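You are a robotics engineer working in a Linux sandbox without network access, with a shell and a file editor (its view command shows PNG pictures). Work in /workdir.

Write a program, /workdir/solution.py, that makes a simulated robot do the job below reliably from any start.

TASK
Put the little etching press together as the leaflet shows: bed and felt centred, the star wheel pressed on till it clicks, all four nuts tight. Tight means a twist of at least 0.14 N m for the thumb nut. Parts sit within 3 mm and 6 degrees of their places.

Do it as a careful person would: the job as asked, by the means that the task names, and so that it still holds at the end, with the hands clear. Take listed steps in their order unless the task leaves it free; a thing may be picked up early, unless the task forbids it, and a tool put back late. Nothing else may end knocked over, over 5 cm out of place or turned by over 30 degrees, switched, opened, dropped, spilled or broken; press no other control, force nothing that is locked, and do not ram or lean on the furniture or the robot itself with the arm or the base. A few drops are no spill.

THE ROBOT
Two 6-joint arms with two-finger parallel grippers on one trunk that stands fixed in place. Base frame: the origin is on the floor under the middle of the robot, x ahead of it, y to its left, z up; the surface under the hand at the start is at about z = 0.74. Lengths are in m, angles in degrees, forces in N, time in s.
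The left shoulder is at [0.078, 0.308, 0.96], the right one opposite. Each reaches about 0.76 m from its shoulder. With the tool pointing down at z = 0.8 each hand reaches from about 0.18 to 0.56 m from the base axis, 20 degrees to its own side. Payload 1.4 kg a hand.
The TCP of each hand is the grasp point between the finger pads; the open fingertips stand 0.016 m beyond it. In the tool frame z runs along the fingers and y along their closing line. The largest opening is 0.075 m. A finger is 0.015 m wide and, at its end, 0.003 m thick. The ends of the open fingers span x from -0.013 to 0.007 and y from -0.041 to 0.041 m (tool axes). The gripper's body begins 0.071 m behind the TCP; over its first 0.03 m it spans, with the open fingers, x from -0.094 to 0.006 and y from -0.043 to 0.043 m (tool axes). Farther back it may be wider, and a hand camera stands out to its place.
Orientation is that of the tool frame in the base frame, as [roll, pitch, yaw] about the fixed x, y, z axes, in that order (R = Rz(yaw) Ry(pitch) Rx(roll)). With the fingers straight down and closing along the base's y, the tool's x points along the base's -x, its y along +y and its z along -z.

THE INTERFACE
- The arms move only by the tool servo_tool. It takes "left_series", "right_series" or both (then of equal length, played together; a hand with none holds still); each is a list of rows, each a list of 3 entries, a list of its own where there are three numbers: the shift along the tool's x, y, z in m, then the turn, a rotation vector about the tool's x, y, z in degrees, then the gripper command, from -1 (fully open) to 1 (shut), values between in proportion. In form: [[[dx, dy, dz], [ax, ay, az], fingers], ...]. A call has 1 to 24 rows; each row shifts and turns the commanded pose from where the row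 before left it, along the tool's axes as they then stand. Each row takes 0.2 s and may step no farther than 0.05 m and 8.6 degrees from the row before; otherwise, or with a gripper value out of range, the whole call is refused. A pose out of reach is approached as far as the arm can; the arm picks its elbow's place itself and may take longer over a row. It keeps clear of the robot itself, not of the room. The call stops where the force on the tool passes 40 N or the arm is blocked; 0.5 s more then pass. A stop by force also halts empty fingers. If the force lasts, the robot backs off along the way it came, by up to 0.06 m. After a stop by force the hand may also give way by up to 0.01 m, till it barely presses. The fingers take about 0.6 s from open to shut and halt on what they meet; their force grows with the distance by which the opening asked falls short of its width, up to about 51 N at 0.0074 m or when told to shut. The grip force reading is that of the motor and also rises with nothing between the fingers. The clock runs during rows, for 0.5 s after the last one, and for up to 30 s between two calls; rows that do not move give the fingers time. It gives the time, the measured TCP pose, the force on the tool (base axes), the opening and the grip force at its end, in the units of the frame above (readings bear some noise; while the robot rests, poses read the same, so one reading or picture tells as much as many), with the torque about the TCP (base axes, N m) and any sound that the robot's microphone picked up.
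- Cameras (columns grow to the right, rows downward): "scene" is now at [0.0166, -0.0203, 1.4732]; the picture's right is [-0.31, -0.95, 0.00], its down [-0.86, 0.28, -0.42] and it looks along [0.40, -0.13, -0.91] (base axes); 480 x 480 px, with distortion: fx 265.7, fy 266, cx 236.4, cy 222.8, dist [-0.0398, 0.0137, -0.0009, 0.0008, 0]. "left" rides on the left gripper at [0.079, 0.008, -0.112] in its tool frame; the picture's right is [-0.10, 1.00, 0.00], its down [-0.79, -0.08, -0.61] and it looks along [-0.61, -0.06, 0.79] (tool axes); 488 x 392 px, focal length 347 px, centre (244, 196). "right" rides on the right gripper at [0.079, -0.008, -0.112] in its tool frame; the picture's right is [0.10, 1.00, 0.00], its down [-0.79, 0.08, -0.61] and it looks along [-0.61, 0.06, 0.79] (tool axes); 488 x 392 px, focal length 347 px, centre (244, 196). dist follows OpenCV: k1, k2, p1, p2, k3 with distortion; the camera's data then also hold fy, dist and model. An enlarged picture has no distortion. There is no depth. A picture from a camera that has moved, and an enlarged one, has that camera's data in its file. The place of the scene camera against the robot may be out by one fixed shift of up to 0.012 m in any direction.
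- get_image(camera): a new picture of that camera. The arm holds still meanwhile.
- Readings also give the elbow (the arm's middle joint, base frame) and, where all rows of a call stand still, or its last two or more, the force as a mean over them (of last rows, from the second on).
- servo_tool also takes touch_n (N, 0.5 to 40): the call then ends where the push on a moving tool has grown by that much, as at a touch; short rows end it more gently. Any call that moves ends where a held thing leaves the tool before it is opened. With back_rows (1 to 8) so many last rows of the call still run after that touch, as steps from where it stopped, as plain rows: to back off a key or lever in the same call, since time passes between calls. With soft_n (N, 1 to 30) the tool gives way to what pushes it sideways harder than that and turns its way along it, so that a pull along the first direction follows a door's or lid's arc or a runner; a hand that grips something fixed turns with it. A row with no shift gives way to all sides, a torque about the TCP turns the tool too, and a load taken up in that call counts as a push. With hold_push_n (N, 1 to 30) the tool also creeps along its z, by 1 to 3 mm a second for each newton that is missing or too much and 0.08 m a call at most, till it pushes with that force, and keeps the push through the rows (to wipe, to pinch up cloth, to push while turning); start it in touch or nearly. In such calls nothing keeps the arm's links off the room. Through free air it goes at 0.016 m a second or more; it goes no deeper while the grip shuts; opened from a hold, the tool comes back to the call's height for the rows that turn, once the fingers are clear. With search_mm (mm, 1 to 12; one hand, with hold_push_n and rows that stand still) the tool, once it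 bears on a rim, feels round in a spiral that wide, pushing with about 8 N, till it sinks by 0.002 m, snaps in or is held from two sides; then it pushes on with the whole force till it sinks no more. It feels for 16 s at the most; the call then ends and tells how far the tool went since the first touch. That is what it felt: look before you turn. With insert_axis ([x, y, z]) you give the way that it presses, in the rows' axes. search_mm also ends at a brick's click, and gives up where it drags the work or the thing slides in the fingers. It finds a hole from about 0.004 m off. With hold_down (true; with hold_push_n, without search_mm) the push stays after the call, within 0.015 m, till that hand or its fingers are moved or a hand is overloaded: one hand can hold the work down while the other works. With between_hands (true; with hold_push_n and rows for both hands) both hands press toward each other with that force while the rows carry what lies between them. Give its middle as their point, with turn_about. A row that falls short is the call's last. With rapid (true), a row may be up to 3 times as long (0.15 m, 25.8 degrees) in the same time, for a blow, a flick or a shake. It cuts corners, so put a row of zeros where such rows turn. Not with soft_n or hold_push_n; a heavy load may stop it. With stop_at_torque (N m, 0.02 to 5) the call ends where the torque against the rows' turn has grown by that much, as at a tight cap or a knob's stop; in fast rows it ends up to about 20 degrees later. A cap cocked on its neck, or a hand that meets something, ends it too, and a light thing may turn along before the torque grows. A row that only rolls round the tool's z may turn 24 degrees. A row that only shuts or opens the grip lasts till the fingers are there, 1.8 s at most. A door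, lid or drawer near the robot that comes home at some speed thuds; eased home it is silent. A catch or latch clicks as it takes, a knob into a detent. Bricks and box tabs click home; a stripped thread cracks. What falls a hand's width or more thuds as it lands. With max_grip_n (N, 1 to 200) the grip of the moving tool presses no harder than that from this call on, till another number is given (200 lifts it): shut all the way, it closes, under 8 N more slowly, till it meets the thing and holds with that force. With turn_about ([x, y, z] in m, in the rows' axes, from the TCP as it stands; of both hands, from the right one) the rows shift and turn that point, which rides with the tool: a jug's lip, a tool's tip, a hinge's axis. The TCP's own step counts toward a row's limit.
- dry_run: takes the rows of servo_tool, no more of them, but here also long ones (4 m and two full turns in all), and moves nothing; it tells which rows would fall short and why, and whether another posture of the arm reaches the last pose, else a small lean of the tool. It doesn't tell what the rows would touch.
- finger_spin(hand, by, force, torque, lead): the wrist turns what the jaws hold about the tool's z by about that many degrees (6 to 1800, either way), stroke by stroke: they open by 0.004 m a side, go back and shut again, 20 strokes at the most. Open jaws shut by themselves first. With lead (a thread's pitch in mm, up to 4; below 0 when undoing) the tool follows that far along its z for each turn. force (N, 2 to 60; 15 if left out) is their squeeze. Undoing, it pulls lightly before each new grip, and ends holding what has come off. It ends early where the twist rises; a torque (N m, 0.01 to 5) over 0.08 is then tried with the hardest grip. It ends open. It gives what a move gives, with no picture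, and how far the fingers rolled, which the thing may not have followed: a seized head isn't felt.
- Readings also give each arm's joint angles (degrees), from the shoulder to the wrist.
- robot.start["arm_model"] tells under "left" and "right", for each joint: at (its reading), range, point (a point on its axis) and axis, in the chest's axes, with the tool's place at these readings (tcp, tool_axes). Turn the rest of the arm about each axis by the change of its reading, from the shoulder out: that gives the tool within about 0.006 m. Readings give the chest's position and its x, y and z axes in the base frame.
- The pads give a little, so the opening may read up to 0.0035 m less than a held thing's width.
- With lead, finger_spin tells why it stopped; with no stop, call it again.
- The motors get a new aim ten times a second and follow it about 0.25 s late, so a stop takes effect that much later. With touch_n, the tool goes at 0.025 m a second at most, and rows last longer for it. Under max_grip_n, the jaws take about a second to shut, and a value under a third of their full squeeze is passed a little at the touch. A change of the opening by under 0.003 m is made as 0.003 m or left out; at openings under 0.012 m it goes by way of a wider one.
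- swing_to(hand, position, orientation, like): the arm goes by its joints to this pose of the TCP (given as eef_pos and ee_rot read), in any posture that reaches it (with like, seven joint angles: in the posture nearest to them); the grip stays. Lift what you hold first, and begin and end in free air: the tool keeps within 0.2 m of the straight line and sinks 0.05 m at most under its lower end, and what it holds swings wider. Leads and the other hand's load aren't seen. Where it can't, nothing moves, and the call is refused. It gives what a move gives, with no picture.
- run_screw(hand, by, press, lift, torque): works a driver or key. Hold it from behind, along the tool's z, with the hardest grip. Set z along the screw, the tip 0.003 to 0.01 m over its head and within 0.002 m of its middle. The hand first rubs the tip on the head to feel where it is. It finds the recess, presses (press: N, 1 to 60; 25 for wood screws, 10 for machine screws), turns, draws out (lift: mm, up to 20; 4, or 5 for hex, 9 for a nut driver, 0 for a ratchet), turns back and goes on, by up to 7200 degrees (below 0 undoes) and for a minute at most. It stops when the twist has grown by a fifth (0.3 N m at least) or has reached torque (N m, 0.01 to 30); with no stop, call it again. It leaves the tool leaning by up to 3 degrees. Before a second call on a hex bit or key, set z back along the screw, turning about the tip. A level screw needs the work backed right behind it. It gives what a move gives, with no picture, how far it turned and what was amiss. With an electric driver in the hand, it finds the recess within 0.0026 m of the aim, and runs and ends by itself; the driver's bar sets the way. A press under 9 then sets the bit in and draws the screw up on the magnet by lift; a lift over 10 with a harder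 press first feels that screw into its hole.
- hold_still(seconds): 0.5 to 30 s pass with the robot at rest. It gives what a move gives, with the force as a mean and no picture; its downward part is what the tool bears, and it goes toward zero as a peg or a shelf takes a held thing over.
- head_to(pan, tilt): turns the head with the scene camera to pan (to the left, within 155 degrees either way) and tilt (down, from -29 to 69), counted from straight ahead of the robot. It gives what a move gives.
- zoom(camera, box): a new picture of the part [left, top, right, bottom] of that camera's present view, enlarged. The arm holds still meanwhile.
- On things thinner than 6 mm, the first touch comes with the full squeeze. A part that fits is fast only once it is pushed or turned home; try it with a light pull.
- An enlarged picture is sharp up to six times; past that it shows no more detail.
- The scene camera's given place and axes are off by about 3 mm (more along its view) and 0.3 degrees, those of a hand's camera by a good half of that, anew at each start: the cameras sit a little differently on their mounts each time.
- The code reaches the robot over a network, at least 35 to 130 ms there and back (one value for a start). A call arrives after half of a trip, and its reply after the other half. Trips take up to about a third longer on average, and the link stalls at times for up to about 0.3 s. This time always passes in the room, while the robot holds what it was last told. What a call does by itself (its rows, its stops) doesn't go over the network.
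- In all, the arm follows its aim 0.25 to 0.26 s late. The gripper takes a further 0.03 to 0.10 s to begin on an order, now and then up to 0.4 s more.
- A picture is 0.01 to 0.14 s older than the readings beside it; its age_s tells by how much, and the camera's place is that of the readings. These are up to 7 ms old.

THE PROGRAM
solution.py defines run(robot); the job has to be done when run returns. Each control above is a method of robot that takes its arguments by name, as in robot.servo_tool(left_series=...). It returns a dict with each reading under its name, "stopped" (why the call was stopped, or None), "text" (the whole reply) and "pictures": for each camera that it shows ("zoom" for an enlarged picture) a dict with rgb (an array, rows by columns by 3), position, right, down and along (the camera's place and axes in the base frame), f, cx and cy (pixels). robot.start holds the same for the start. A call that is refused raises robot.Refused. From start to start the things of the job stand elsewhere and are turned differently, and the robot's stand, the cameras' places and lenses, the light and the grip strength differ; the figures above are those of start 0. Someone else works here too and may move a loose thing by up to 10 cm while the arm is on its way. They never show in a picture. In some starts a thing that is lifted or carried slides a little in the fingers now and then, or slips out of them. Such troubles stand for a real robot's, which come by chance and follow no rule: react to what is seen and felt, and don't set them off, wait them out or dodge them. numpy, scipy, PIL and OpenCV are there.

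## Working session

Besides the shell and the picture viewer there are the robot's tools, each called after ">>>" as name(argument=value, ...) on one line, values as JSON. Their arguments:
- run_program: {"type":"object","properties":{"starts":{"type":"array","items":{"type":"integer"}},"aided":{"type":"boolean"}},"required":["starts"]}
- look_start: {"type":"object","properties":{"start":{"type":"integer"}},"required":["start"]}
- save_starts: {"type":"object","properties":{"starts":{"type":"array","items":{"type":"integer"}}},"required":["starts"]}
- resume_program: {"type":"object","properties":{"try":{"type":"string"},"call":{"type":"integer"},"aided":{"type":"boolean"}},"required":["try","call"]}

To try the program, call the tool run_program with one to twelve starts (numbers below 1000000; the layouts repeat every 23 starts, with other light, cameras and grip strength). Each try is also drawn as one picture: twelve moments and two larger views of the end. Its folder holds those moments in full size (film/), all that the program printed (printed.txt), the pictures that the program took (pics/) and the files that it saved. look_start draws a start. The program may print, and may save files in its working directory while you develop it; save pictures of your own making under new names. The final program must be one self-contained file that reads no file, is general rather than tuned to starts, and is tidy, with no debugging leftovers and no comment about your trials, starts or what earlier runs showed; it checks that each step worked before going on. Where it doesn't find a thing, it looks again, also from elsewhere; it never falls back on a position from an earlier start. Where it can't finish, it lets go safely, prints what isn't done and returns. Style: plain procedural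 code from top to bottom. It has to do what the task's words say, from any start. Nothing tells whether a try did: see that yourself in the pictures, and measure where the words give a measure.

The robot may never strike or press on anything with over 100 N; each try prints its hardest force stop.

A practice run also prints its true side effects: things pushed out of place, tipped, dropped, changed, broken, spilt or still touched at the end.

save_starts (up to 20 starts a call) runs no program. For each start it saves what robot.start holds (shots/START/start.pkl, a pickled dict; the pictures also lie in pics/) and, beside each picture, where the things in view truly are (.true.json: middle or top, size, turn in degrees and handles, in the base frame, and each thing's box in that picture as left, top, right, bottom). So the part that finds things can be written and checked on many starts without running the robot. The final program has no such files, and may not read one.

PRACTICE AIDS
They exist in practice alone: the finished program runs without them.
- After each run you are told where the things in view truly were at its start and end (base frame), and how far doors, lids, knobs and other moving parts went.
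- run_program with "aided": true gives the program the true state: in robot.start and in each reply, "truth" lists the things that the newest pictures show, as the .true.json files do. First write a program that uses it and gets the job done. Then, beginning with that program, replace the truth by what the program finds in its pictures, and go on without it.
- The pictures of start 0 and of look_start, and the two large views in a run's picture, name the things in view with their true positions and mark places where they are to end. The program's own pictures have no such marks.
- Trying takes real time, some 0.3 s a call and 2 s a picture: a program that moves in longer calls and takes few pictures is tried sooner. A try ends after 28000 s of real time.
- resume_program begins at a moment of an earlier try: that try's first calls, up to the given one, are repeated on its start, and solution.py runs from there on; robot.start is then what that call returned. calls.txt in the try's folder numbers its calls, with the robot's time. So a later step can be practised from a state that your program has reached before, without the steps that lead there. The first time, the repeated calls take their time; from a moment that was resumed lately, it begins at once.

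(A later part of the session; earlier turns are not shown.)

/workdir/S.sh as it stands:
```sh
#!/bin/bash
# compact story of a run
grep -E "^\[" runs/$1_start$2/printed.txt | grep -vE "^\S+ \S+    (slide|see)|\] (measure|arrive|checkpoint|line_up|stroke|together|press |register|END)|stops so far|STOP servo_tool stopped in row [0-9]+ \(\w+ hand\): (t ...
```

```bash
cd /workdir; cat src/70* src/80*
```

```text
# ---------------------------------------------------------------- choosing grasps

# How far out from its seat a part first meets the press, and how far out it may be let go.
ENTRY = dict(cheek=139, guide=13, drive=85, bed=55, felt=45, top=40, block=19, bridge=18, nut=8, wheel=13)
DROPS = dict(drive=(0, 18, 22, 26, 30, 34, 38), top=(5, 8), felt=(0, 2, 4), bed=(0, 2), block=(0, 2), guide=(0, 3, 6), nut=(6.5,))
SKEWS = np.array([(0, 0), (8, 0), (-8, 0), (0, 8), (0, -8), (7, 7), (7, -7), (-7, 7), (-7, -7), (16, 0), (-16, 0)])


def sites(kind):
    """Where a part may be pinched, but for its symmetries: the middle, the closing line, the width and a cost."""
    if kind == 'base':
        return [([78, y * s, z], axis, width, 0) for s in SIGNS for z in (48, 56)
                for y, axis, width in ((35, Y, 9.8), (35, X, 17), (39, X, 17))]
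    if kind == 'cheek':
        return [([22.75, 0, z], X, 32.5, 0) for z in (104, 98)] + [([18, 0, z], Y, 16, 2) for z in (100, 60)]
    if kind in ROLLERS:
        return [([0, y, 0], X, 14 if kind == 'guide' else 30, abs(y) / 10)
                for y in dict(guide=(0, 8, 19), top=(0, 8), drive=(0, 8, -8))[kind]]
    if kind == 'wheel':
        return [([0, 0, z], unit([1, 1, 0]), 22, abs(z - 26) / 3) for z in (28, 26)]
    if kind in LAYERS:
        half = SHAPES[kind].high
        return [([x, 0, 0], Y, 2 * half[1], x / 30) for x in (0, 50, 56, 62, 75, 88) if x < half[0] - 7]
    if kind == 'bridge':
        return [([x, 0, z], Y, 16, x / 8 + z / 2) for x in (0, 12) for z in (0, 2)] + [([0, y, 0], Z, 10, 1) for y in (0, 4)]
    if kind == 'block':
        return [([x, 0, z], Y, 23, x / 4 + abs(z - 6) / 6) for x in (0, 4) for z in (9, 5, 0)] + \
            [([0, y, z], X, 20, 2) for y in (0, 9) for z in (10, 5, 0)] + [([0, 0, 0], Z, 28, 1)]
    return [([0, 0, z], turn(Z, 15)[:3, 0], 23.2, abs(z - 2) / 3) for z in (2, 4)]


@functools.cache
def grasps(kind):
    """The poses of the tool in a part's frame with which it can be held, with their depths, widths and costs."""
    found = []
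    for centre, axis, width, cost in sites(kind):
        a = across(axis)[0]
        around = frame(np.array(centre, float), a, axis, np.cross(a, axis)) @ turn(Y, np.arange(0, 360, 10))
        around = np.concatenate([around, around @ turn(Z, 180)])
        around = around[around[:, 2, 2] < 0] if kind in ROLLERS else around
        for depth, shallowness in ((15, 6), (12, 1.2), (8, 0), (2, 0.2)):
            tools = around @ shift([0.4 * (16 - depth) - 1, 0, -depth])
            if kind in LAYERS and depth == 15:
                # By the very tips, these can be taken off a bare top even with a leaning tool.
                up = -np.sign(tools[:, 2, 2])
                lowest = (fingertips(tools, width)[..., 2] * up).min(0)
                tools = shift((up * (1.4 - SHAPES[kind].high[2] - lowest).clip(0))[:, None] * Z) @ tools
            free = apart(gripper_shape(round(width + 6)), tools, SHAPES[kind], np.eye(4), 3) > 1.8
            found += [(tool, depth, width, cost + shallowness) for tool in tools[free]]
    return Record(**dict(zip(('poses', 'depths', 'widths', 'costs'), map(np.array, zip(*found)))))


def symmetries(kind, fine=False):
    """All turns of a part that leave it as it is; with fine, all after which it sits in its seat just as well."""
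    if kind in ROLLERS:
        spins = turn(Y, np.arange(0, 360, 10))
        return spins if kind == 'drive' else np.concatenate([spins, turn(Z, 180) @ spins])
    if kind == 'nut' or kind == 'wheel' and fine:
        return turn(Z, np.arange(0, 360, 15 if fine else 30))
    return twins(kind, np.eye(4), None)


def way_out(kind):
    """The direction in which a part comes off the press, in the base's frame."""
    return -Y if kind == 'wheel' else Z


def reach_cost(arm, tools, moves=()):
    """A cost for tool poses (infinite if they are out of reach) that also have to be reached after the moves."""
    lean = angle_between(tools[..., :3, 2], -Z)
    margin = np.zeros(lean.shape)
    near = lean < 80
    for move in [0 * Z, *moves]:
        if near.any():
            now = leeway(arm, shift(np.broadcast_to(move, lean.shape + (3,))[near]) @ tools[near])
            margin[near] = np.where(margin[near] > 0, np.minimum(margin[near], now), now)
            near = margin > 2
    cost = 0.03 * (16 - margin).clip(0) ** 2 + 0.4 * (7 - margin).clip(0) ** 2 + (lean / 35) ** 2
    return np.where(near, cost, np.inf)


def room_cost(tools, widths, things, moves, least=1):
    """A cost for how near the open gripper comes to things at these poses and after the moves; infinite under least."""
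    cost = np.zeros(len(tools))
    for width in np.unique(widths.round()):
        some = np.flatnonzero(widths.round() == width)
        shape = gripper_shape(int(min(width + 7, WIDEST)))
        room = clearance(shape, tools[some], things, 7)
        for move in moves:
            free = room > least
            room[free] = np.minimum(room[free], clearance(shape, shift(move) @ tools[some[free]], things, 7))
        cost[some] = np.where(room > least, 0.25 * (7 - room) ** 2, np.inf)
    return cost


def fingertips(tools, widths):
    """The corners of the open fingers' ends."""
    return np.stack([spot(tools, [x, 0, 16]) + s * (np.asarray(widths)[..., None] / 2 + 5) * tools[..., :3, 1]
                     for x in (-5, 7) for s in SIGNS])


def ground_cost(tools, widths):
    """A cost for how near the gripper comes to the ground, and its fingertips to where they have met something unseen."""
    tips = fingertips(tools, widths)
    floor = ground(tips)
    bulges = tools[..., 2, :] @ np.array([[x, s * y, z, 1] for x, y, z in BULGES for s in SIGNS]).T
    room = np.minimum((tips[..., 2] - floor).min(0), bulges.min(-1) - floor.min(0))
    bumps = sum(3 * np.exp(-(norm(tips - bump) / 9) ** 2).sum(0) for bump in world.bumps)
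    return np.where(room > 0.8, 0.25 * (7 - room).clip(0) ** 2 + bumps, np.inf)


def cheapest(costs, count):
    """The indices of so many of the least finite costs."""
    order = np.argsort(costs, axis=None, kind='stable')[:count]
    return order[np.isfinite(costs.flat[order])]


def picks(arm, part, T, costs, enough=12, ignored=()):
    """The best ways to take a part that lies at T, with these costs for its grasps; skewed ones if need be."""
    options, things, found = grasps(part.kind), obstacles(arm, [part, *ignored]), []
    T = max(T, grounded(part.shape, T), key=lambda pose: pose[2, 3]) if part.on is None else T
    usable = np.flatnonzero(np.isfinite(costs))
    pivots = shift(options.depths[usable, None] * Z)
    for skews in (SKEWS[:1], SKEWS[1:] if part.kind not in ROLLERS + ('base', 'cheek') else SKEWS[:0]):
        if not len(usable) or not len(skews) or found and min(pick.own for pick in found) < 9:
            break
        square = symmetries(part.kind)[:, None] @ options.poses[usable]
        holds = square @ pivots @ turn(np.c_[skews[:, 0], 0 * skews[:, 0], skews[:, 1]])[:, None, None] @ inverse(pivots)
        skew, _, which = np.indices(holds.shape[:3]).reshape(3, -1)
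        holds, square = holds.reshape(-1, 4, 4), np.broadcast_to(square, holds.shape).reshape(-1, 4, 4)
        widths = options.widths[usable[which]] + norm(skews[skew]) / 2
        own = reach_cost(arm, T @ holds, [30 * Z]) + norm(skews[skew]) / 3
        own[options.depths[usable[which]] + widths / 2 * np.sin(np.abs(skews[skew, 0]) * RAD) > 15.5] = np.inf
        rough = own + costs[usable[which]] + ground_cost(T @ holds, widths)
        count = len(found)
        for batch in np.array_split(cheapest(rough, 1200), 12):
            room = room_cost(T @ holds[batch], widths[batch], things, [15 * Z, 35 * Z])
            for i, extra in zip(batch, room):
                if extra < np.inf and apart(gripper_shape(round(widths[i] + 6)), shift(np.arange(0, 91, 6)[:, None] * Z)
                                            @ T @ holds[i], part.shape, T, 3).min() > 0.8:
                    found.append(Record(cost=own[i] + costs[usable[which[i]]] + extra, own=own[i] + extra, arm=arm,
                                        index=usable[which[i]], hold=holds[i], square=square[i], span=widths[i],
                                        width=options.widths[usable[which[i]]]))
            if len(found) >= count + enough:
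                break
    return sorted(found, key=lambda pick: pick.cost)


def entry_cost(kind, tools, widths, things, out, least=1):
    """The costs of the room that the gripper has on its way to these poses at a seat, and the heights to let go at."""
    costs, drops = np.full(len(tools), np.inf), np.zeros(len(tools))
    todo = np.arange(len(tools))
    for drop in DROPS.get(kind, [0]):
        moves = [(ENTRY[kind] + 15 - drop) * share * out for share in (0.3, 0.65, 1)]
        cost = room_cost(shift(drop * out) @ tools[todo], widths[todo], things, moves, least) + drop / 3
        better = cost < costs[todo]
        costs[todo[better]], drops[todo[better]] = cost[better], drop
        todo = todo[costs[todo] > drop / 3 + 2]
    return costs, drops


@functools.cache
def ways(kind, number):
    """The poses of the tool in the base's frame that bring a part to a seat, with their grasps and costs."""
    B, options = shift((TABLE + FEET) * Z), grasps(kind)
    order = list(SEATS)
    things = [(SHAPES['base'], B), (make_shape([box(-400, 400, -400, 400, 0, BOARD + 6)], 400), shift(TABLE * Z))]
    things += [(SWEPT_WHEEL if other_kind == 'wheel' else SHAPES[other_kind], B @ seat)
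               for other_kind in order[:order.index(kind) + 1] for i, seat in enumerate(SEATS[other_kind])
               if (other_kind, i) != (kind, number)]
    tools = (SEATS[kind][number] @ symmetries(kind, True))[:, None] @ options.poses
    steep = tools[..., 2, 2] < -dict(nut=0.76, wheel=0.4).get(kind, 0.55)
    tools, index = tools[steep], np.nonzero(steep)[1]
    costs = entry_cost(kind, B @ tools, options.widths[index], things, way_out(kind))[0]
    good = np.isfinite(costs)
    return Record(tools=tools[good], index=index[good], costs=costs[good])


def about_rod(tools, angle):
    """Poses of the tool at a nut, in the base's frame, turned clockwise about the nut's rod."""
    rods = shift(np.sign(spot(tools)) * [*RODS[0], 0])
    return rods @ turn(Z, -np.asarray(angle)) @ inverse(rods) @ tools


def push_lead(arm, u, B):
    """By how many degrees for each newton the joints' aims have to lead, to push the wheel along its shaft."""
    hub, way = spot(B, spot(SEATS['wheel'][0])), B[..., :3, 1]
    torques = [(np.cross(hub - spot(T), way) * (T[..., :3, :3] @ axis)).sum(-1) for T, axis in zip(links(arm, u), JOINT_AXES)]
    return np.stack(torques, -1) / 1000 / STIFFNESS


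def work_cost(arm, kind, B, tools, stroke=60):
    """A cost for reaching these poses of the tool at a seat, with the base at B, and for pushing or turning there."""
    out = (B[..., :3, :3] @ way_out(kind)) * (ENTRY[kind] + 20)
    if kind == 'nut':
        return sum(reach_cost(arm, B @ about_rod(tools, stroke * share), [out]) for share in (0, 0.5, 1))
    costs = reach_cost(arm, B @ tools, [out])
    near = np.isfinite(costs)
    if kind == 'wheel' and near.any():
        u = solve(arm, (B @ tools)[near])
        lead = 32 * push_lead(arm, u, np.broadcast_to(B, near.shape + (4, 4))[near])
        costs[near] += (norm(lead) / 10) ** 2 + (3 - leeway(arm, forward(arm, u + lead))).clip(0)
        bracing = zip(np.moveaxis(brace_costs(other(arm), B), -1, 0), crowding(tools))
        costs += functools.reduce(np.minimum, (reach + crowd for reach, crowd in bracing), 35)
    return costs


def seat_costs(arm, kind, number, B):
    """For each grasp, the cost of taking a part to a seat with it."""
    way, costs = ways(kind, number), np.full(len(grasps(kind).costs), np.inf)
    np.minimum.at(costs, way.index, way.costs + work_cost(arm, kind, B, way.tools))
    return costs + grasps(kind).costs


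def seat_plan(arm, part, number, hold, width):
    """The best turn in its seat for a part that is held so, and the height to let go at; or None."""
    B, seats = where(world.base), SEATS[part.kind][number] @ symmetries(part.kind, True)
    costs = work_cost(arm, part.kind, B, seats @ hold)
    near = cheapest(costs, 40)
    room, drops = entry_cost(part.kind, B @ seats[near] @ hold, np.full(len(near), width), obstacles(arm, [part]),
                             B[:3, :3] @ way_out(part.kind), 0)
    for i in cheapest(costs[near] + room, 1):
        return Record(number=number, seat=seats[near[i]], drop=drops[i], cost=costs[near[i]] + room[i])


def direct_picks(part, number, T):
    """The ways to take a part from the pose T straight to a seat, the best first."""
    found = [pick for arm in world.arms for pick in picks(arm, part, T, seat_costs(arm, part.kind, number, where(world.base)))]
    return sorted(found, key=lambda pick: pick.cost)


@functools.cache
def braces():
    """The poses of the tool, in the base's frame, whose shut fingers hold the press down by a cheek; and their costs."""
    B = shift((TABLE + FEET) * Z)
    x, y, against, aside, heading = np.array(list(itertools.product(
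        (-15.5, 15.5), (-38, 38), (-15, 0, 15, 30), (-25, -12, 0, 12, 25), range(0, 360, 45)))).T
    tools = (shift(np.c_[x, y, 124 + 0 * x]) @ turn(X, -against) @ turn(Y, aside) @ pointing(heading)
             @ shift([-1, 0, -16]))
    things = [(SHAPES['base'], B)] + [(SHAPES['cheek'], B @ seat) for seat in SEATS['cheek']]
    costs = room_cost(B @ shift(8 * Z) @ tools, np.full(len(tools), -7), things, [20 * Z, 45 * Z]) / 2
    costs += (against / 25) ** 2 + (aside / 17) ** 2 + 2 * (against < 0)
    return Record(tools=tools[costs < 6], costs=costs[costs < 6])


def crowding(tools):
    """For each brace and each of these poses of the hand at the wheel, a cost for how near the two hands come."""
    centres, radii = np.array([[90, 0, -128], [-40, 0, -80], [-44, 0, -170], [0, 0, -25]]), np.array([32, 60, 50, 28])
    ways_across = apply(braces().tools, centres)[:, None, :, None] - apply(tools, centres)[:, None]
    return (25 - (norm(ways_across) - radii - radii[:, None]).min((2, 3))).clip(0) ** 2 / 60


def brace_costs(arm, B):
    """For each brace, the cost of reaching it with the base at B."""
    return reach_cost(arm, B[..., None, :, :] @ braces().tools, [40 * Z]) + braces().costs


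# ---------------------------------------------------------------- moving the base

CARRY_HEIGHT = 24

# The soft arms set the base down about so much nearer to the robot than they are told to.
SAG_INWARD = 7


def flat(T):
    """The pose of the base on the table that is nearest to T."""
    return shift([*spot(T)[:2], TABLE + FEET]) @ turn(Z, yaw_of(T))


def straight_path(goal):
    here = flat(where(world.base))
    step = between(here, goal)
    return nudge(here, step * np.linspace(0, 1, int(max(norm(step[:3]) / 8, abs(step[5]) / 3)) + 3)[:, None])


def blockers(poses, wheel=False):
    """The loose parts that lie in the way of the base, with its wheel if asked, at any of these poses."""
    return [part for part in loose_parts() if base_room(poses, [(part.shape, where(part))], wheel).min() < 8]


def post_picks(arm, corner, path):
    """The best ways for an arm to hold a post all along a path of the base."""
    options, found = handles(), []
    some = np.flatnonzero(options.corners == corner)
    tools = path[:, None] @ options.poses[some]
    costs = options.costs[some] + reach_cost(arm, tools, [(CARRY_HEIGHT + 8) * Z]).max(0)
    things = obstacles(arm, [world.base])
    for i in cheapest(costs, 12):
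        hold, width = options.poses[some[i]], options.widths[some[i]]
        passes = np.concatenate([tools[[0, -1], i], lifted(tools[:, i], CARRY_HEIGHT)])
        if clearance(gripper_shape(round(width + 10)), passes, things).min() > 8:
            found.append(Record(arm=arm, hold=hold, square=hold, width=width, span=width, cost=costs[i]))
    return found


def hands_apart(left, right, path):
    """The least distance between the two arms while they carry the base along a path."""
    room = 30.0
    for B in path[[0, len(path) // 2, -1]]:
        first, second = ([(gripper_shape(round(pick.width + 10)), B @ pick.hold)] + limbs(pick.arm, solve(pick.arm, B @ pick.hold))
                         for pick in (left, right))
        room = min([room] + [clearance(shape, T[None], second, 30)[0] for shape, T in first])
    return room


def carry_picks(path):
    """The grasps with which both hands carry the base along a path; or None."""
    pairs = [(left, right) for corner in range(4) for left, right in
             itertools.product(post_picks(world.arms[0], corner, path), post_picks(world.arms[1], 3 - corner, path))]
    for left, right in sorted(pairs, key=lambda pair: pair[0].cost + pair[1].cost)[:40]:
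        if hands_apart(left, right, path) > 25:
            return [left, right]


def together(arms, holds, path, loaded=True):
    """Move the hands that hold the base along a path of it; unless they are to stay loaded, they end up slack."""
    aims, fade = [], np.linspace(1, 0, len(path))[1:, None]
    for arm, hold in zip(arms, holds):
        tools = nudge(path[1:] @ hold, fade * between(path[0] @ hold, arm.tool))
        lead = between(forward(arm, arm.read), arm.aim) * (1 + 0 * fade if loaded else fade)
        poses = nudge(aims_for(arm, solve(arm, tools)), lead)
        aims.append((arm, np.concatenate([poses, poses[-1:]])))
    return servo(aims)


def find_base(arm):
    """Look where the base has got to on the table."""
    base, expected = world.base, flat(where(world.base))
    restart(base, expected, six((6, 0.3), (0.05, 4)))
    base.found = True
    if not look(arm.camera, [base]) or base.last.score < 0.66:
        for arm in world.arms:
            park(arm)
        base.found = False
        search(surroundings(shift([50 * X + 50 * Y, -50 * X - 50 * Y]) @ expected), [base])
        if not base.found:
            raise Trouble('the base is not where it was left')
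        base.T = nearest_twin('base', base.T, expected)
    look(world.scene, [base])


def haul(picks, path):
    """Carry the base along a path with two hands, or pull it with one."""
    arms = [pick.arm for pick in picks]
    try:
        if all(grip(world.base, pick) for pick in picks):
            holds = [inverse(path[0]) @ arm.tool for arm in arms]
            high = lifted(path, CARRY_HEIGHT if len(arms) == 2 else 8)
            together(arms, holds, nudge(path[0], between(path[0], high[0]) * np.linspace(0, 1, 8)[:, None]))
            together(arms, holds, high[[0] * 5])
            if not together(arms, holds, high):
                together(arms, holds, high[[-1] * 4])
            there = flat(arms[0].tool @ inverse(holds[0]))
            if norm(between(there, path[-1])[:2]) < 15:
                there = path[-1]
            together(arms, holds, nudge(there, between(path[0], high[0]) * np.linspace(1, 0.15, 12)[:, None]), False)
    finally:
        holding = [arm for arm in arms if arm.load]
        for arm in holding:
            let_go(arm, None)
        for arm in holding:
            withdraw(arm)
    find_base(arms[-1])


def pull_nearer():
    """Pull the base some way by one post, to where both hands can take it; False if there is no such way."""
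    here, options = flat(where(world.base)), []
    fixed = [(body.shape, body.T) for body in world.boards + world.fixtures]
    for corner, length in itertools.product(range(4), (50, 90)):
        path = straight_path(here @ shift(length * unit([(corner // 2 - 0.5) * 168, (corner % 2 - 0.5) * 73, 0])))
        gain = spot(here)[0] - spot(path[-1])[0]
        if gain > 10 and stands_safely(path[-1], 10) and base_room(path[2:], fixed, False).min() > 6:
            cost = min(carry_costs(path[-1:])[0, 0], 60) - gain / 20
            options += [(cost + pick.cost, pick, path) for arm in world.arms for pick in post_picks(arm, corner, path)]
    if options:
        _, pick, path = min(options, key=lambda option: option[0])
        clear_and_haul([pick], path, path[2:])
    return bool(options)


def clear_and_haul(picks, path, swept):
    """Move the base along a path, unless a part that lies where it sweeps has to be set aside first."""
    if blockers(swept):
        return get_at(blockers(swept), [(FOOTPRINTS[1], T) for T in path], path[-1])
    world.hauls += len(picks) > 1
    haul(picks, path)


def move_base(goals):
    """Move the base to the first of these poses that it can be carried to, or else nearer; False if it stays."""
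    for goal in goals:
        path = straight_path(shift(SAG_INWARD * X) @ goal)
        picks = carry_picks(path)
        if picks:
            clear_and_haul(picks, path, np.concatenate([lifted(path, CARRY_HEIGHT - 4), path[-1:]]))
            return True
    return pull_nearer()


def place_base():
    """Bring the base to where the arms can best work on it."""
    places = stances()
    costs = job_costs(places)
    for _ in range(10):
        find_missing()
        goals = better_stances(places, costs, 5 * world.hauls ** 2)
        if not len(goals) or not move_base(goals):
            return
```

```bash
cd /workdir; ./S.sh 044 38 | awk '/grip wheel/{f=1} f' | head -50; ls runs/044_start38/v_* | tail -12
```

```text
[420 t674] grip wheel right True cost 11.9 open 20.5 hold [ -2. -2. 36. -144. -60. -53.] lean 40 
[436 t704] enter True side 0 miss [-0.1 1.4 -0.7 -0.1 0. 0.1] 
[439 t705] lower True drop 0.0 miss [-0.1 0.5 -0.2 0.6 0. -0.1] 
[453 t731] hold_down True F [-2.9 11.27 19.04] 
[462 t742] TEXT heard: snap
[479 t782] TROUBLE the wheel does not sit right 
[490 t807] grip wheel right True cost 20.6 open 20.5 hold [ -6. 4. 38. 152. -49. 56.] lean 52 
[491 t809] STOP stopped in row 7 (right hand): the held thing left the tool
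[491 t809] TROUBLE the wheel slipped out of the right hand 
[497 t819] follow_base False [466. 44. 744. -0. 0. -68.] 
[497 t819] set_aside False wheel [413. 22. 798. 15. -89. 3.] cpu4
[497 t819] set_aside False wheel [413. 22. 798. 15. -89. 3.] cpu4
[497 t819] TROUBLE no way to take the wheel 
[501 t819] follow_base False [466. 44. 744. -0. 0. -68.] 
[501 t819] set_aside False wheel [414. 22. 797. 79. -56. -66.] cpu4
[501 t819] set_aside False wheel [414. 22. 797. 79. -56. -66.] cpu4
[501 t819] TROUBLE no way to take the wheel 
[505 t819] follow_base False [466. 44. 744. -0. 0. -68.] 
[505 t819] set_aside False wheel [413. 22. 799. 79. -56. -66.] cpu4
[505 t819] set_aside False wheel [413. 22. 799. 79. -56. -66.] cpu4
[505 t819] TROUBLE no way to take the wheel 
[509 t819] follow_base False [466. 44. 744. -0. 0. -68.] 
[509 t819] set_aside False wheel [414. 22. 798. 15. -89. 3.] cpu4
[509 t819] set_aside False wheel [414. 22. 798. 15. -89. 3.] cpu3
[509 t819] TROUBLE no way to take the wheel 
[509 t819] cpu 147 rss 396
runs/044_start38/v_0438_right_wheel.jpg
runs/044_start38/v_0439_scene_wheel.jpg
runs/044_start38/v_0444_right_wheel.jpg
runs/044_start38/v_0445_scene_wheel.jpg
runs/044_start38/v_0449_left_cheek.jpg
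runs/044_start38/v_0467_right_wheel.jpg
runs/044_start38/v_0468_scene_wheel.jpg
runs/044_start38/v_0473_right_wheel.jpg
runs/044_start38/v_0474_scene_wheel.jpg
runs/044_start38/v_0477_right_wheel.jpg
runs/044_start38/v_0483_right_wheel.jpg
runs/044_start38/v_0486_right_wheel.jpg
```

```bash
cd /workdir; grep -E "^\[(4[3-9][0-9]) " runs/044_start38/printed.txt | cut -c1-230 | sed -n '8,130p'
```

```text
[432 t694]    see scene cheek True 0.80 n416 s3.0 [-1.4 -0.1  1.6 -0.1  0.2  0.4] 
[432 t694]    see scene cheek True 0.83 n124 s2.4 [ 1.1  0.5 -1.6 -0.  -0.  -0.3] 
[432 t694]    see scene drive True 0.77 n118 s0.5 [ 2.5  0.1 -4.3  0.  -0.1 -0. ] 
[432 t694]    see scene wheel True 0.73 n128 s1.2 [-0.9 -0.3  1.8 -0.   0.   0.2] 
[432 t694] measure True wheel miss [-0.9 17.   2.1  0.   0.  -0.4] in hand [-20.   1.  29. 144.  60.  54.] 
[433 t697] arrive [-0.5 -1.1 -0.9 -0.   0.4  0.1] 
[434 t699] arrive [-0.2 -1.  -0.8 -0.3  0.2  0. ] 
[435 t701] arrive [-0.3  0.3  0.4  0.2 -0.1 -0.3] 
[435 t701] line_up miss [-0.2 16.3  0.4  0.1  0.  -0.3] 
[436 t704]    slide right miss [ 1.3  0.3 -0.6 -0.   0.1  0.1] F [-2.3 -4.   0.1]
[436 t704] enter True side 0 miss [-0.1  1.4 -0.7 -0.1  0.   0.1] 
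[437 t705]    slide right miss [ 1.9  1.6 -0.4  0.7 -0.3  0.1] F [-7.7 -6.9  2. ]
[438 t705]    see right base True 0.66 n507 s1.5 [ 0.3 -1.   0.3  0.1  0.  -0.1] 
[438 t705]    see right cheek True 0.83 n198 s2.8 [-0.   0.7 -0.  -0.   0.  -0. ] 
[438 t705]    see right cheek False 0.00 n0  
[438 t705]    see right drive False 0.00 n0  
[438 t705]    see right wheel True 0.80 n236 s0.3 [-0.2  0.1  0.   0.   0.   0.1] 
[439 t705]    see scene base True 0.68 n659 s2.6 [-0.1 -0.5  1.5 -0.  -0.   0.2] 
[439 t705]    see scene cheek True 0.80 n333 s2.2 [ 0.6  0.1 -0.5 -0.1 -0.1  0.3] 
[439 t705]    see scene cheek True 0.84 n167 s2.9 [ 1.3  0.7 -1.3 -0.   0.1 -0.4] 
[439 t705]    see scene drive True 0.74 n88 s2.5 [ 0.2  0.2  1.8 -0.   0.1  0.2] 
[439 t705]    see scene wheel True 0.63 n139 s1.5 [-2.7 -0.1  3.9 -0.   0.4  0.1] 
[439 t705] measure True wheel miss [-0.1  0.5 -0.2  0.6  0.  -0.1] in hand [-20.   1.  29. 144.  60.  54.] 
[439 t705] lower True drop 0.0 miss [-0.1  0.5 -0.2  0.6  0.  -0.1] 
[440 t707] press 6 None F [-4.18  3.15 -2.31] T [-0.03  0.07 -0.16] moved [-0.  -0.3  0.8 -1.3  0.4 -0.7] lead [-0.3  0.2 -1.  -1.5  1.2  0.4] [ 0.5 -0.7  0.6 -0.  -0.5  0.2]
[441 t709] press 10 None F [-5.11 -1.87 -2.46] T [0.03 0.15 0.  ] moved [-0.1 -0.2  0.5 -0.7  0.5  0. ] lead [-0.5 -0.3 -0.  -3.   1.7  0.1] [ 0.8 -1.2  0.6  0.1 -0.6 -0.1]
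[442 t710] press 14 None F [-10.35  -3.26  -2.71] T [-0.01  0.04 -0.02] moved [-0.2 -0.3  0.5 -0.7  0.6 -0.1] lead [-0.6 -0.2 -0.5 -4.4  2.4  0. ] [ 1.9 -2.   1.4  0.1 -0.6 -0.3]
[444 t712]    see right base True 0.65 n519 s0.8 [-1.  -0.3 -0.4 -0.   0.1  0.1] 
[444 t712]    see right cheek True 0.83 n186 s1.8 [ 0.   0.4  0.1 -0.1  0.  -0.2] 
[444 t712]    see right cheek False 0.00 n0  
[444 t712]    see right drive False 0.00 n0  
[444 t712]    see right wheel True 0.80 n223 s0.2 [ 0.2  0.  -0.  -0.  -0.1 -0. ] 
[445 t712]    see scene base True 0.67 n664 s2.1 [ 0.1 -0.7  1.5 -0.  -0.1  0.3] 
[445 t712]    see scene cheek True 0.79 n338 s3.3 [ 0.2 -0.3 -0.4 -0.2 -0.1  0.5] 
[445 t712]    see scene cheek True 0.84 n156 s2.8 [ 0.8  0.8 -1.1 -0.  -0.  -0.4] 
[445 t712]    see scene drive True 0.73 n90 s1.5 [-0.4 -0.   1.3 -0.   0.1  0.3] 
[445 t712]    see scene wheel True 0.62 n141 s0.9 [-1.8 -0.   3.5  0.2  0.1  0.2] 
[445 t712] measure True wheel miss [-0.3  2.  -0.5  0.6  0.  -0.1] in hand [-20.   1.  29. 144.  60.  54.] 
[449 t724]    see left base True 0.69 n485 s2.4 [ 1.3  1.3 -1.9  0.2 -0.1  0.3] 
[449 t724]    see left cheek False 0.80 n212 s7.6 [-1.   0.2 -4.3 -0.1  0.1  0.9] 
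[449 t724]    see left cheek True 0.80 n274 s3.2 [-0.4  1.4 -2.   0.1  0.4 -0. ] 
[450 t726]    slide left miss [ 0.6  0.3 -0.4 -0.2 -0.1  0.1] F [ 0.3 -0.4  1.3]
[451 t728]    slide left miss [-0.3  1.1  0.2  0.1  0.1 -0. ] F [-0.6  0.   1. ]
[452 t729]    slide left miss [ 1.   0.9 -4.   1.  -0.4  0.1] F [-1.   1.1  4.5]
[453 t731] hold_down True F [-2.9  11.27 19.04] 
[454 t733] press 6 None F [-1.95  3.53 -2.77] T [ 0.06  0.05 -0.11] moved [-0.1 -0.1  0.5 -1.6  0.7 -0.5] lead [-0.2  0.  -0.7 -1.2  0.9  0.2] [ 2.   0.7  0.8  0.5 -1.  -0. ]
[455 t734] press 10 None F [-4.38  2.87 -3.  ] T [ 0.    0.04 -0.05] moved [-0.2 -0.1  0.4 -1.6  0.8 -0.4] lead [-0.4 -0.2 -0.2 -1.7  1.1  0.4] [ 2.8  0.3  0.9  0.5 -1.1 -0.1]
[456 t735] press 14 None F [-7.58 -1.97 -3.3 ] T [ 0.01 -0.06  0.01] moved [-0.4 -0.2  0.3 -1.3  0.7 -0.3] lead [-0.6 -0.2 -0.4 -2.6  1.6  0.5] [ 3.8 -0.5  1.4  0.6 -1.  -0.4]
[457 t736] press 18 None F [-10.7    3.74  -4.35] T [-0.06  0.04 -0.01] moved [-0.5 -0.6  1.1 -2.2  0.7 -0.5] lead [-0.8  0.1 -1.4 -2.7  2.1  0.8] [ 4.6 -2.   2.   0.9 -1.1 -0.5]
[458 t738] press 22 None F [-12.88   4.8   -4.13] T [-0.07  0.04  0.18] moved [-0.7 -0.9  1.5 -2.4  0.3 -0.3] lead [-1.  -0.1 -1.2 -2.6  2.9  1. ] [ 5.  -3.   1.9  1.3 -0.9 -0.6]
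[459 t739] press 26 None F [-15.22   4.    -4.84] T [-0.11  0.08  0.19] moved [-0.9 -1.1  1.5 -2.1  0.2  0.1] lead [-1.2 -0.3 -0.9 -3.1  3.9  0.7] [ 5.7 -4.2  2.3  1.6 -0.8 -1. ]
[460 t740] press 30 None F [-19.95   1.09  -5.17] T [-0.03 -0.06  0.22] moved [-1.1 -1.   1.1 -1.1  0.   0.9] lead [-1.4 -0.6 -0.6 -4.5  5.1 -0.2] [ 6.3 -5.1  2.8  1.8 -0.7 -1.4]
[461 t741] press 34 None F [-24.52  -2.    -5.18] T [-0.01 -0.04  0.04] moved [-1.2 -1.2  0.9 -0.6 -0.1  0.9] lead [-1.6 -0.5 -1.  -6.3  6.7 -0.9] [ 7.2 -5.9  4.5  1.6 -0.5 -1.5]
[462 t742]   TEXT servo_tool heard: snap
[462 t742] press 38 None F [-27.72   3.62  -5.29] T [-0.07  0.14 -0.12] moved [-1.5 -1.2  0.5 -0.2  0.   0.4] lead [-1.8 -0.7 -0.9 -8.5  8.2 -0.9] [ 9.4 -6.4  7.   1.2 -0.5 -1.6]
[464 t747]    slide left miss [-4.4  3.3 20.9 -2.3  1.  -0.1] F [-0.6  0.  -1.4]
[467 t756]    see right base True 0.66 n524 s1.5 [-0.4 -3.5 -0.4 -0.2  0.2 -0.2] 
[467 t756]    see right cheek True 0.83 n198 s3.0 [ 0.3 -0.7 -0.1 -0.1  0.   0.1] 
[467 t756]    see right cheek False 0.00 n0  
[467 t756]    see right drive False 0.00 n0  
[467 t756]    see right wheel True 0.80 n222 s0.9 [ 0.2  0.2 -0.2 -0.1  0.4  0.3] 
[468 t756]    see scene base True 0.70 n603 s1.7 [ 0.3  0.9  1.5 -0.1 -0.1  0.1] 
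[468 t756]    see scene cheek True 0.79 n346 s2.0 [ 0.6 -0.7 -0.4 -0.2 -0.2  0.8] 
[468 t756]    see scene cheek True 0.84 n172 s0.6 [ 0.7 -0.2 -2.   0.  -0.  -2.4] 
[468 t756]    see scene drive True 0.75 n66 s2.7 [ 4.9  0.1 -5.5 -0.1  0.3 -1.6] 
[468 t756]    see scene wheel True 0.67 n124 s2.7 [-4.1 -0.4  7.1  0.1  0.5 -0.6] 
[468 t756] measure True wheel miss [-4.5  0.5 -1.9  1.4  0.  -1.5] in hand [-20.   1.  29. 144.  59.  53.] 
[471 t761]    slide right miss [-0.2  0.5 -3.7  0.3 -0.   0.1] F [ 0.4 -5.   1.7]
[472 t763]    slide right miss [ 0.5  0.1  5.4  0.6 -0.2  0.1] F [ 0.9 -0.4 -2.9]
[473 t763]    see right base True 0.70 n625 s3.4 [-1.2  1.9  1.1  0.2  0.3  2.2] 
[473 t763]    see right cheek True 0.82 n292 s3.5 [-0.6 -0.7  0.4  0.1  0.1  0.4] 
[473 t763]    see right cheek False 0.84 n23 s2.4 [  1.5 -11.7   0.    0.    0.    1.1] 
[473 t763]    see right drive False 0.80 n14 s0.8 [ 1.7  2.7  0.1 -0.   0.1 -1.5] 
[473 t763]    see right wheel True 0.79 n470 s0.3 [-1.4 -0.7  0.2  0.  -0.1 -0.2] 
[474 t763]    see scene base True 0.70 n653 s1.1 [ 0.6 -1.3  1.9 -0.  -0.1 -0.4] 
[474 t763]    see scene cheek True 0.77 n355 s3.5 [ 0.5 -1.  -0.6 -0.1 -0.1  0.7] 
[474 t763]    see scene cheek True 0.84 n157 s3.0 [ 1.1 -0.1 -1.2 -0.1  0.  -0.6] 
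[474 t763]    see scene drive True 0.76 n87 s3.2 [-3.5 -0.2  2.2  0.  -0.   0.9] 
[474 t763]    see scene wheel True 0.67 n131 s1.9 [-0.4 -2.3 -5.7 -1.6  4.6  1.6] 
[474 t763] measure True wheel miss [-0.3  3.   2.5  4.7  0.  -1.8] in hand  
[477 t772]    see right base True 0.68 n306 s2.9 [-1.   0.2  1.2 -0.1 -0.2 -0.2] 
[477 t772]    see right cheek True 0.80 n357 s2.9 [-0.7 -0.2  0.4  0.2  0.3  0.8] 
[477 t772]    see right cheek True 0.86 n35 s2.8 [-5.9 12.  -0.1  0.1  0.  -2.3] 
[477 t772]    see right drive False 0.40 n55 s4.5 [-8.9 -8.7  0.1 -0.1  0.2 -2.1] 
[477 t772]    see right wheel True 0.53 n453 s4.5 [ 0.8  6.  -3.7 -1.2  1.3 -9.2] 
[477 t772] measure True wheel miss [-1.6 -0.1  0.6  0.4  0.   7.8] in hand  
[479 t782] TROUBLE the wheel does not sit right ['advance', 'advance', 'g', 'release']
[479 t782] checkpoint trouble?
[483 t793]    see right wheel True 0.68 n437 s1.5 [ 0.9 -0.7  1.   0.2 -0.6 -2.8] 
[484 t795]    slide right miss [-0.6  0.3  0.5 -0.   0.4 -0.2] F [ 1.3 -0.5  2. ]
[485 t797] arrive [ 2.5  0.2  0.4  0.3 -0.2 -0.3] 
[486 t797]    see right wheel True 0.68 n462 s2.8 [-1.5  1.  -0.6 -0.   0.   0.2] 
[487 t800] arrive [-0.1 -1.1  1.1 -0.1  0.1  0.2] 
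[488 t802] arrive [ 0.3  0.4  0.2 -0.1  0.  -0.3] 
[489 t806]    slide right miss [ 0.5  0.2  0.5  0.3 -0.3 -0.2] F [-0.9  0.4  2.3]
[490 t807] grip wheel right True cost 20.6 open 20.5 hold [ -6.   4.  38. 152. -49.  56.] lean 52 
[491 t809]   STOP servo_tool stopped in row 7 (right hand): the held thing left the tool
[491 t809] TROUBLE the wheel slipped out of the right hand ['slide', 'slide', 'servo', 'lose_load']
[491 t809] checkpoint trouble?
[497 t819] follow_base False [466.  44. 744.  -0.   0. -68.] 
[497 t819]    see scene bed True 0.84 n221 s2.0 [-11.2   1.9  14.8   1.7  -3.    1.6] 
[497 t819]    see scene bridge True 0.79 n112 s3.0 [ 1.4  0.4 -4.2  0.1 -0.3  0.1] 
[497 t819]    see scene felt True 0.79 n248 s1.6 [ 1.1 -0.5 -2.6 -0.2  0.1 -0.2] 
[497 t819]    see scene top True 0.73 n133 s1.6 [ 12.5  -7.  -20.9  -0.   -0.2  -0.2] 
[497 t819]    see scene wheel True 0.71 n236 s0.1 [ 1.   0.  -1.9 -0.   0.  -0. ] 
[497 t819] set_aside False wheel [413.  22. 798.  15. -89.   3.] cpu4
[497 t819] set_aside False wheel [413.  22. 798.  15. -89.   3.] cpu4
[497 t819] TROUBLE no way to take the wheel ['advance', 'advance', 'fetch', 'get_at']
[497 t819] checkpoint trouble?
```

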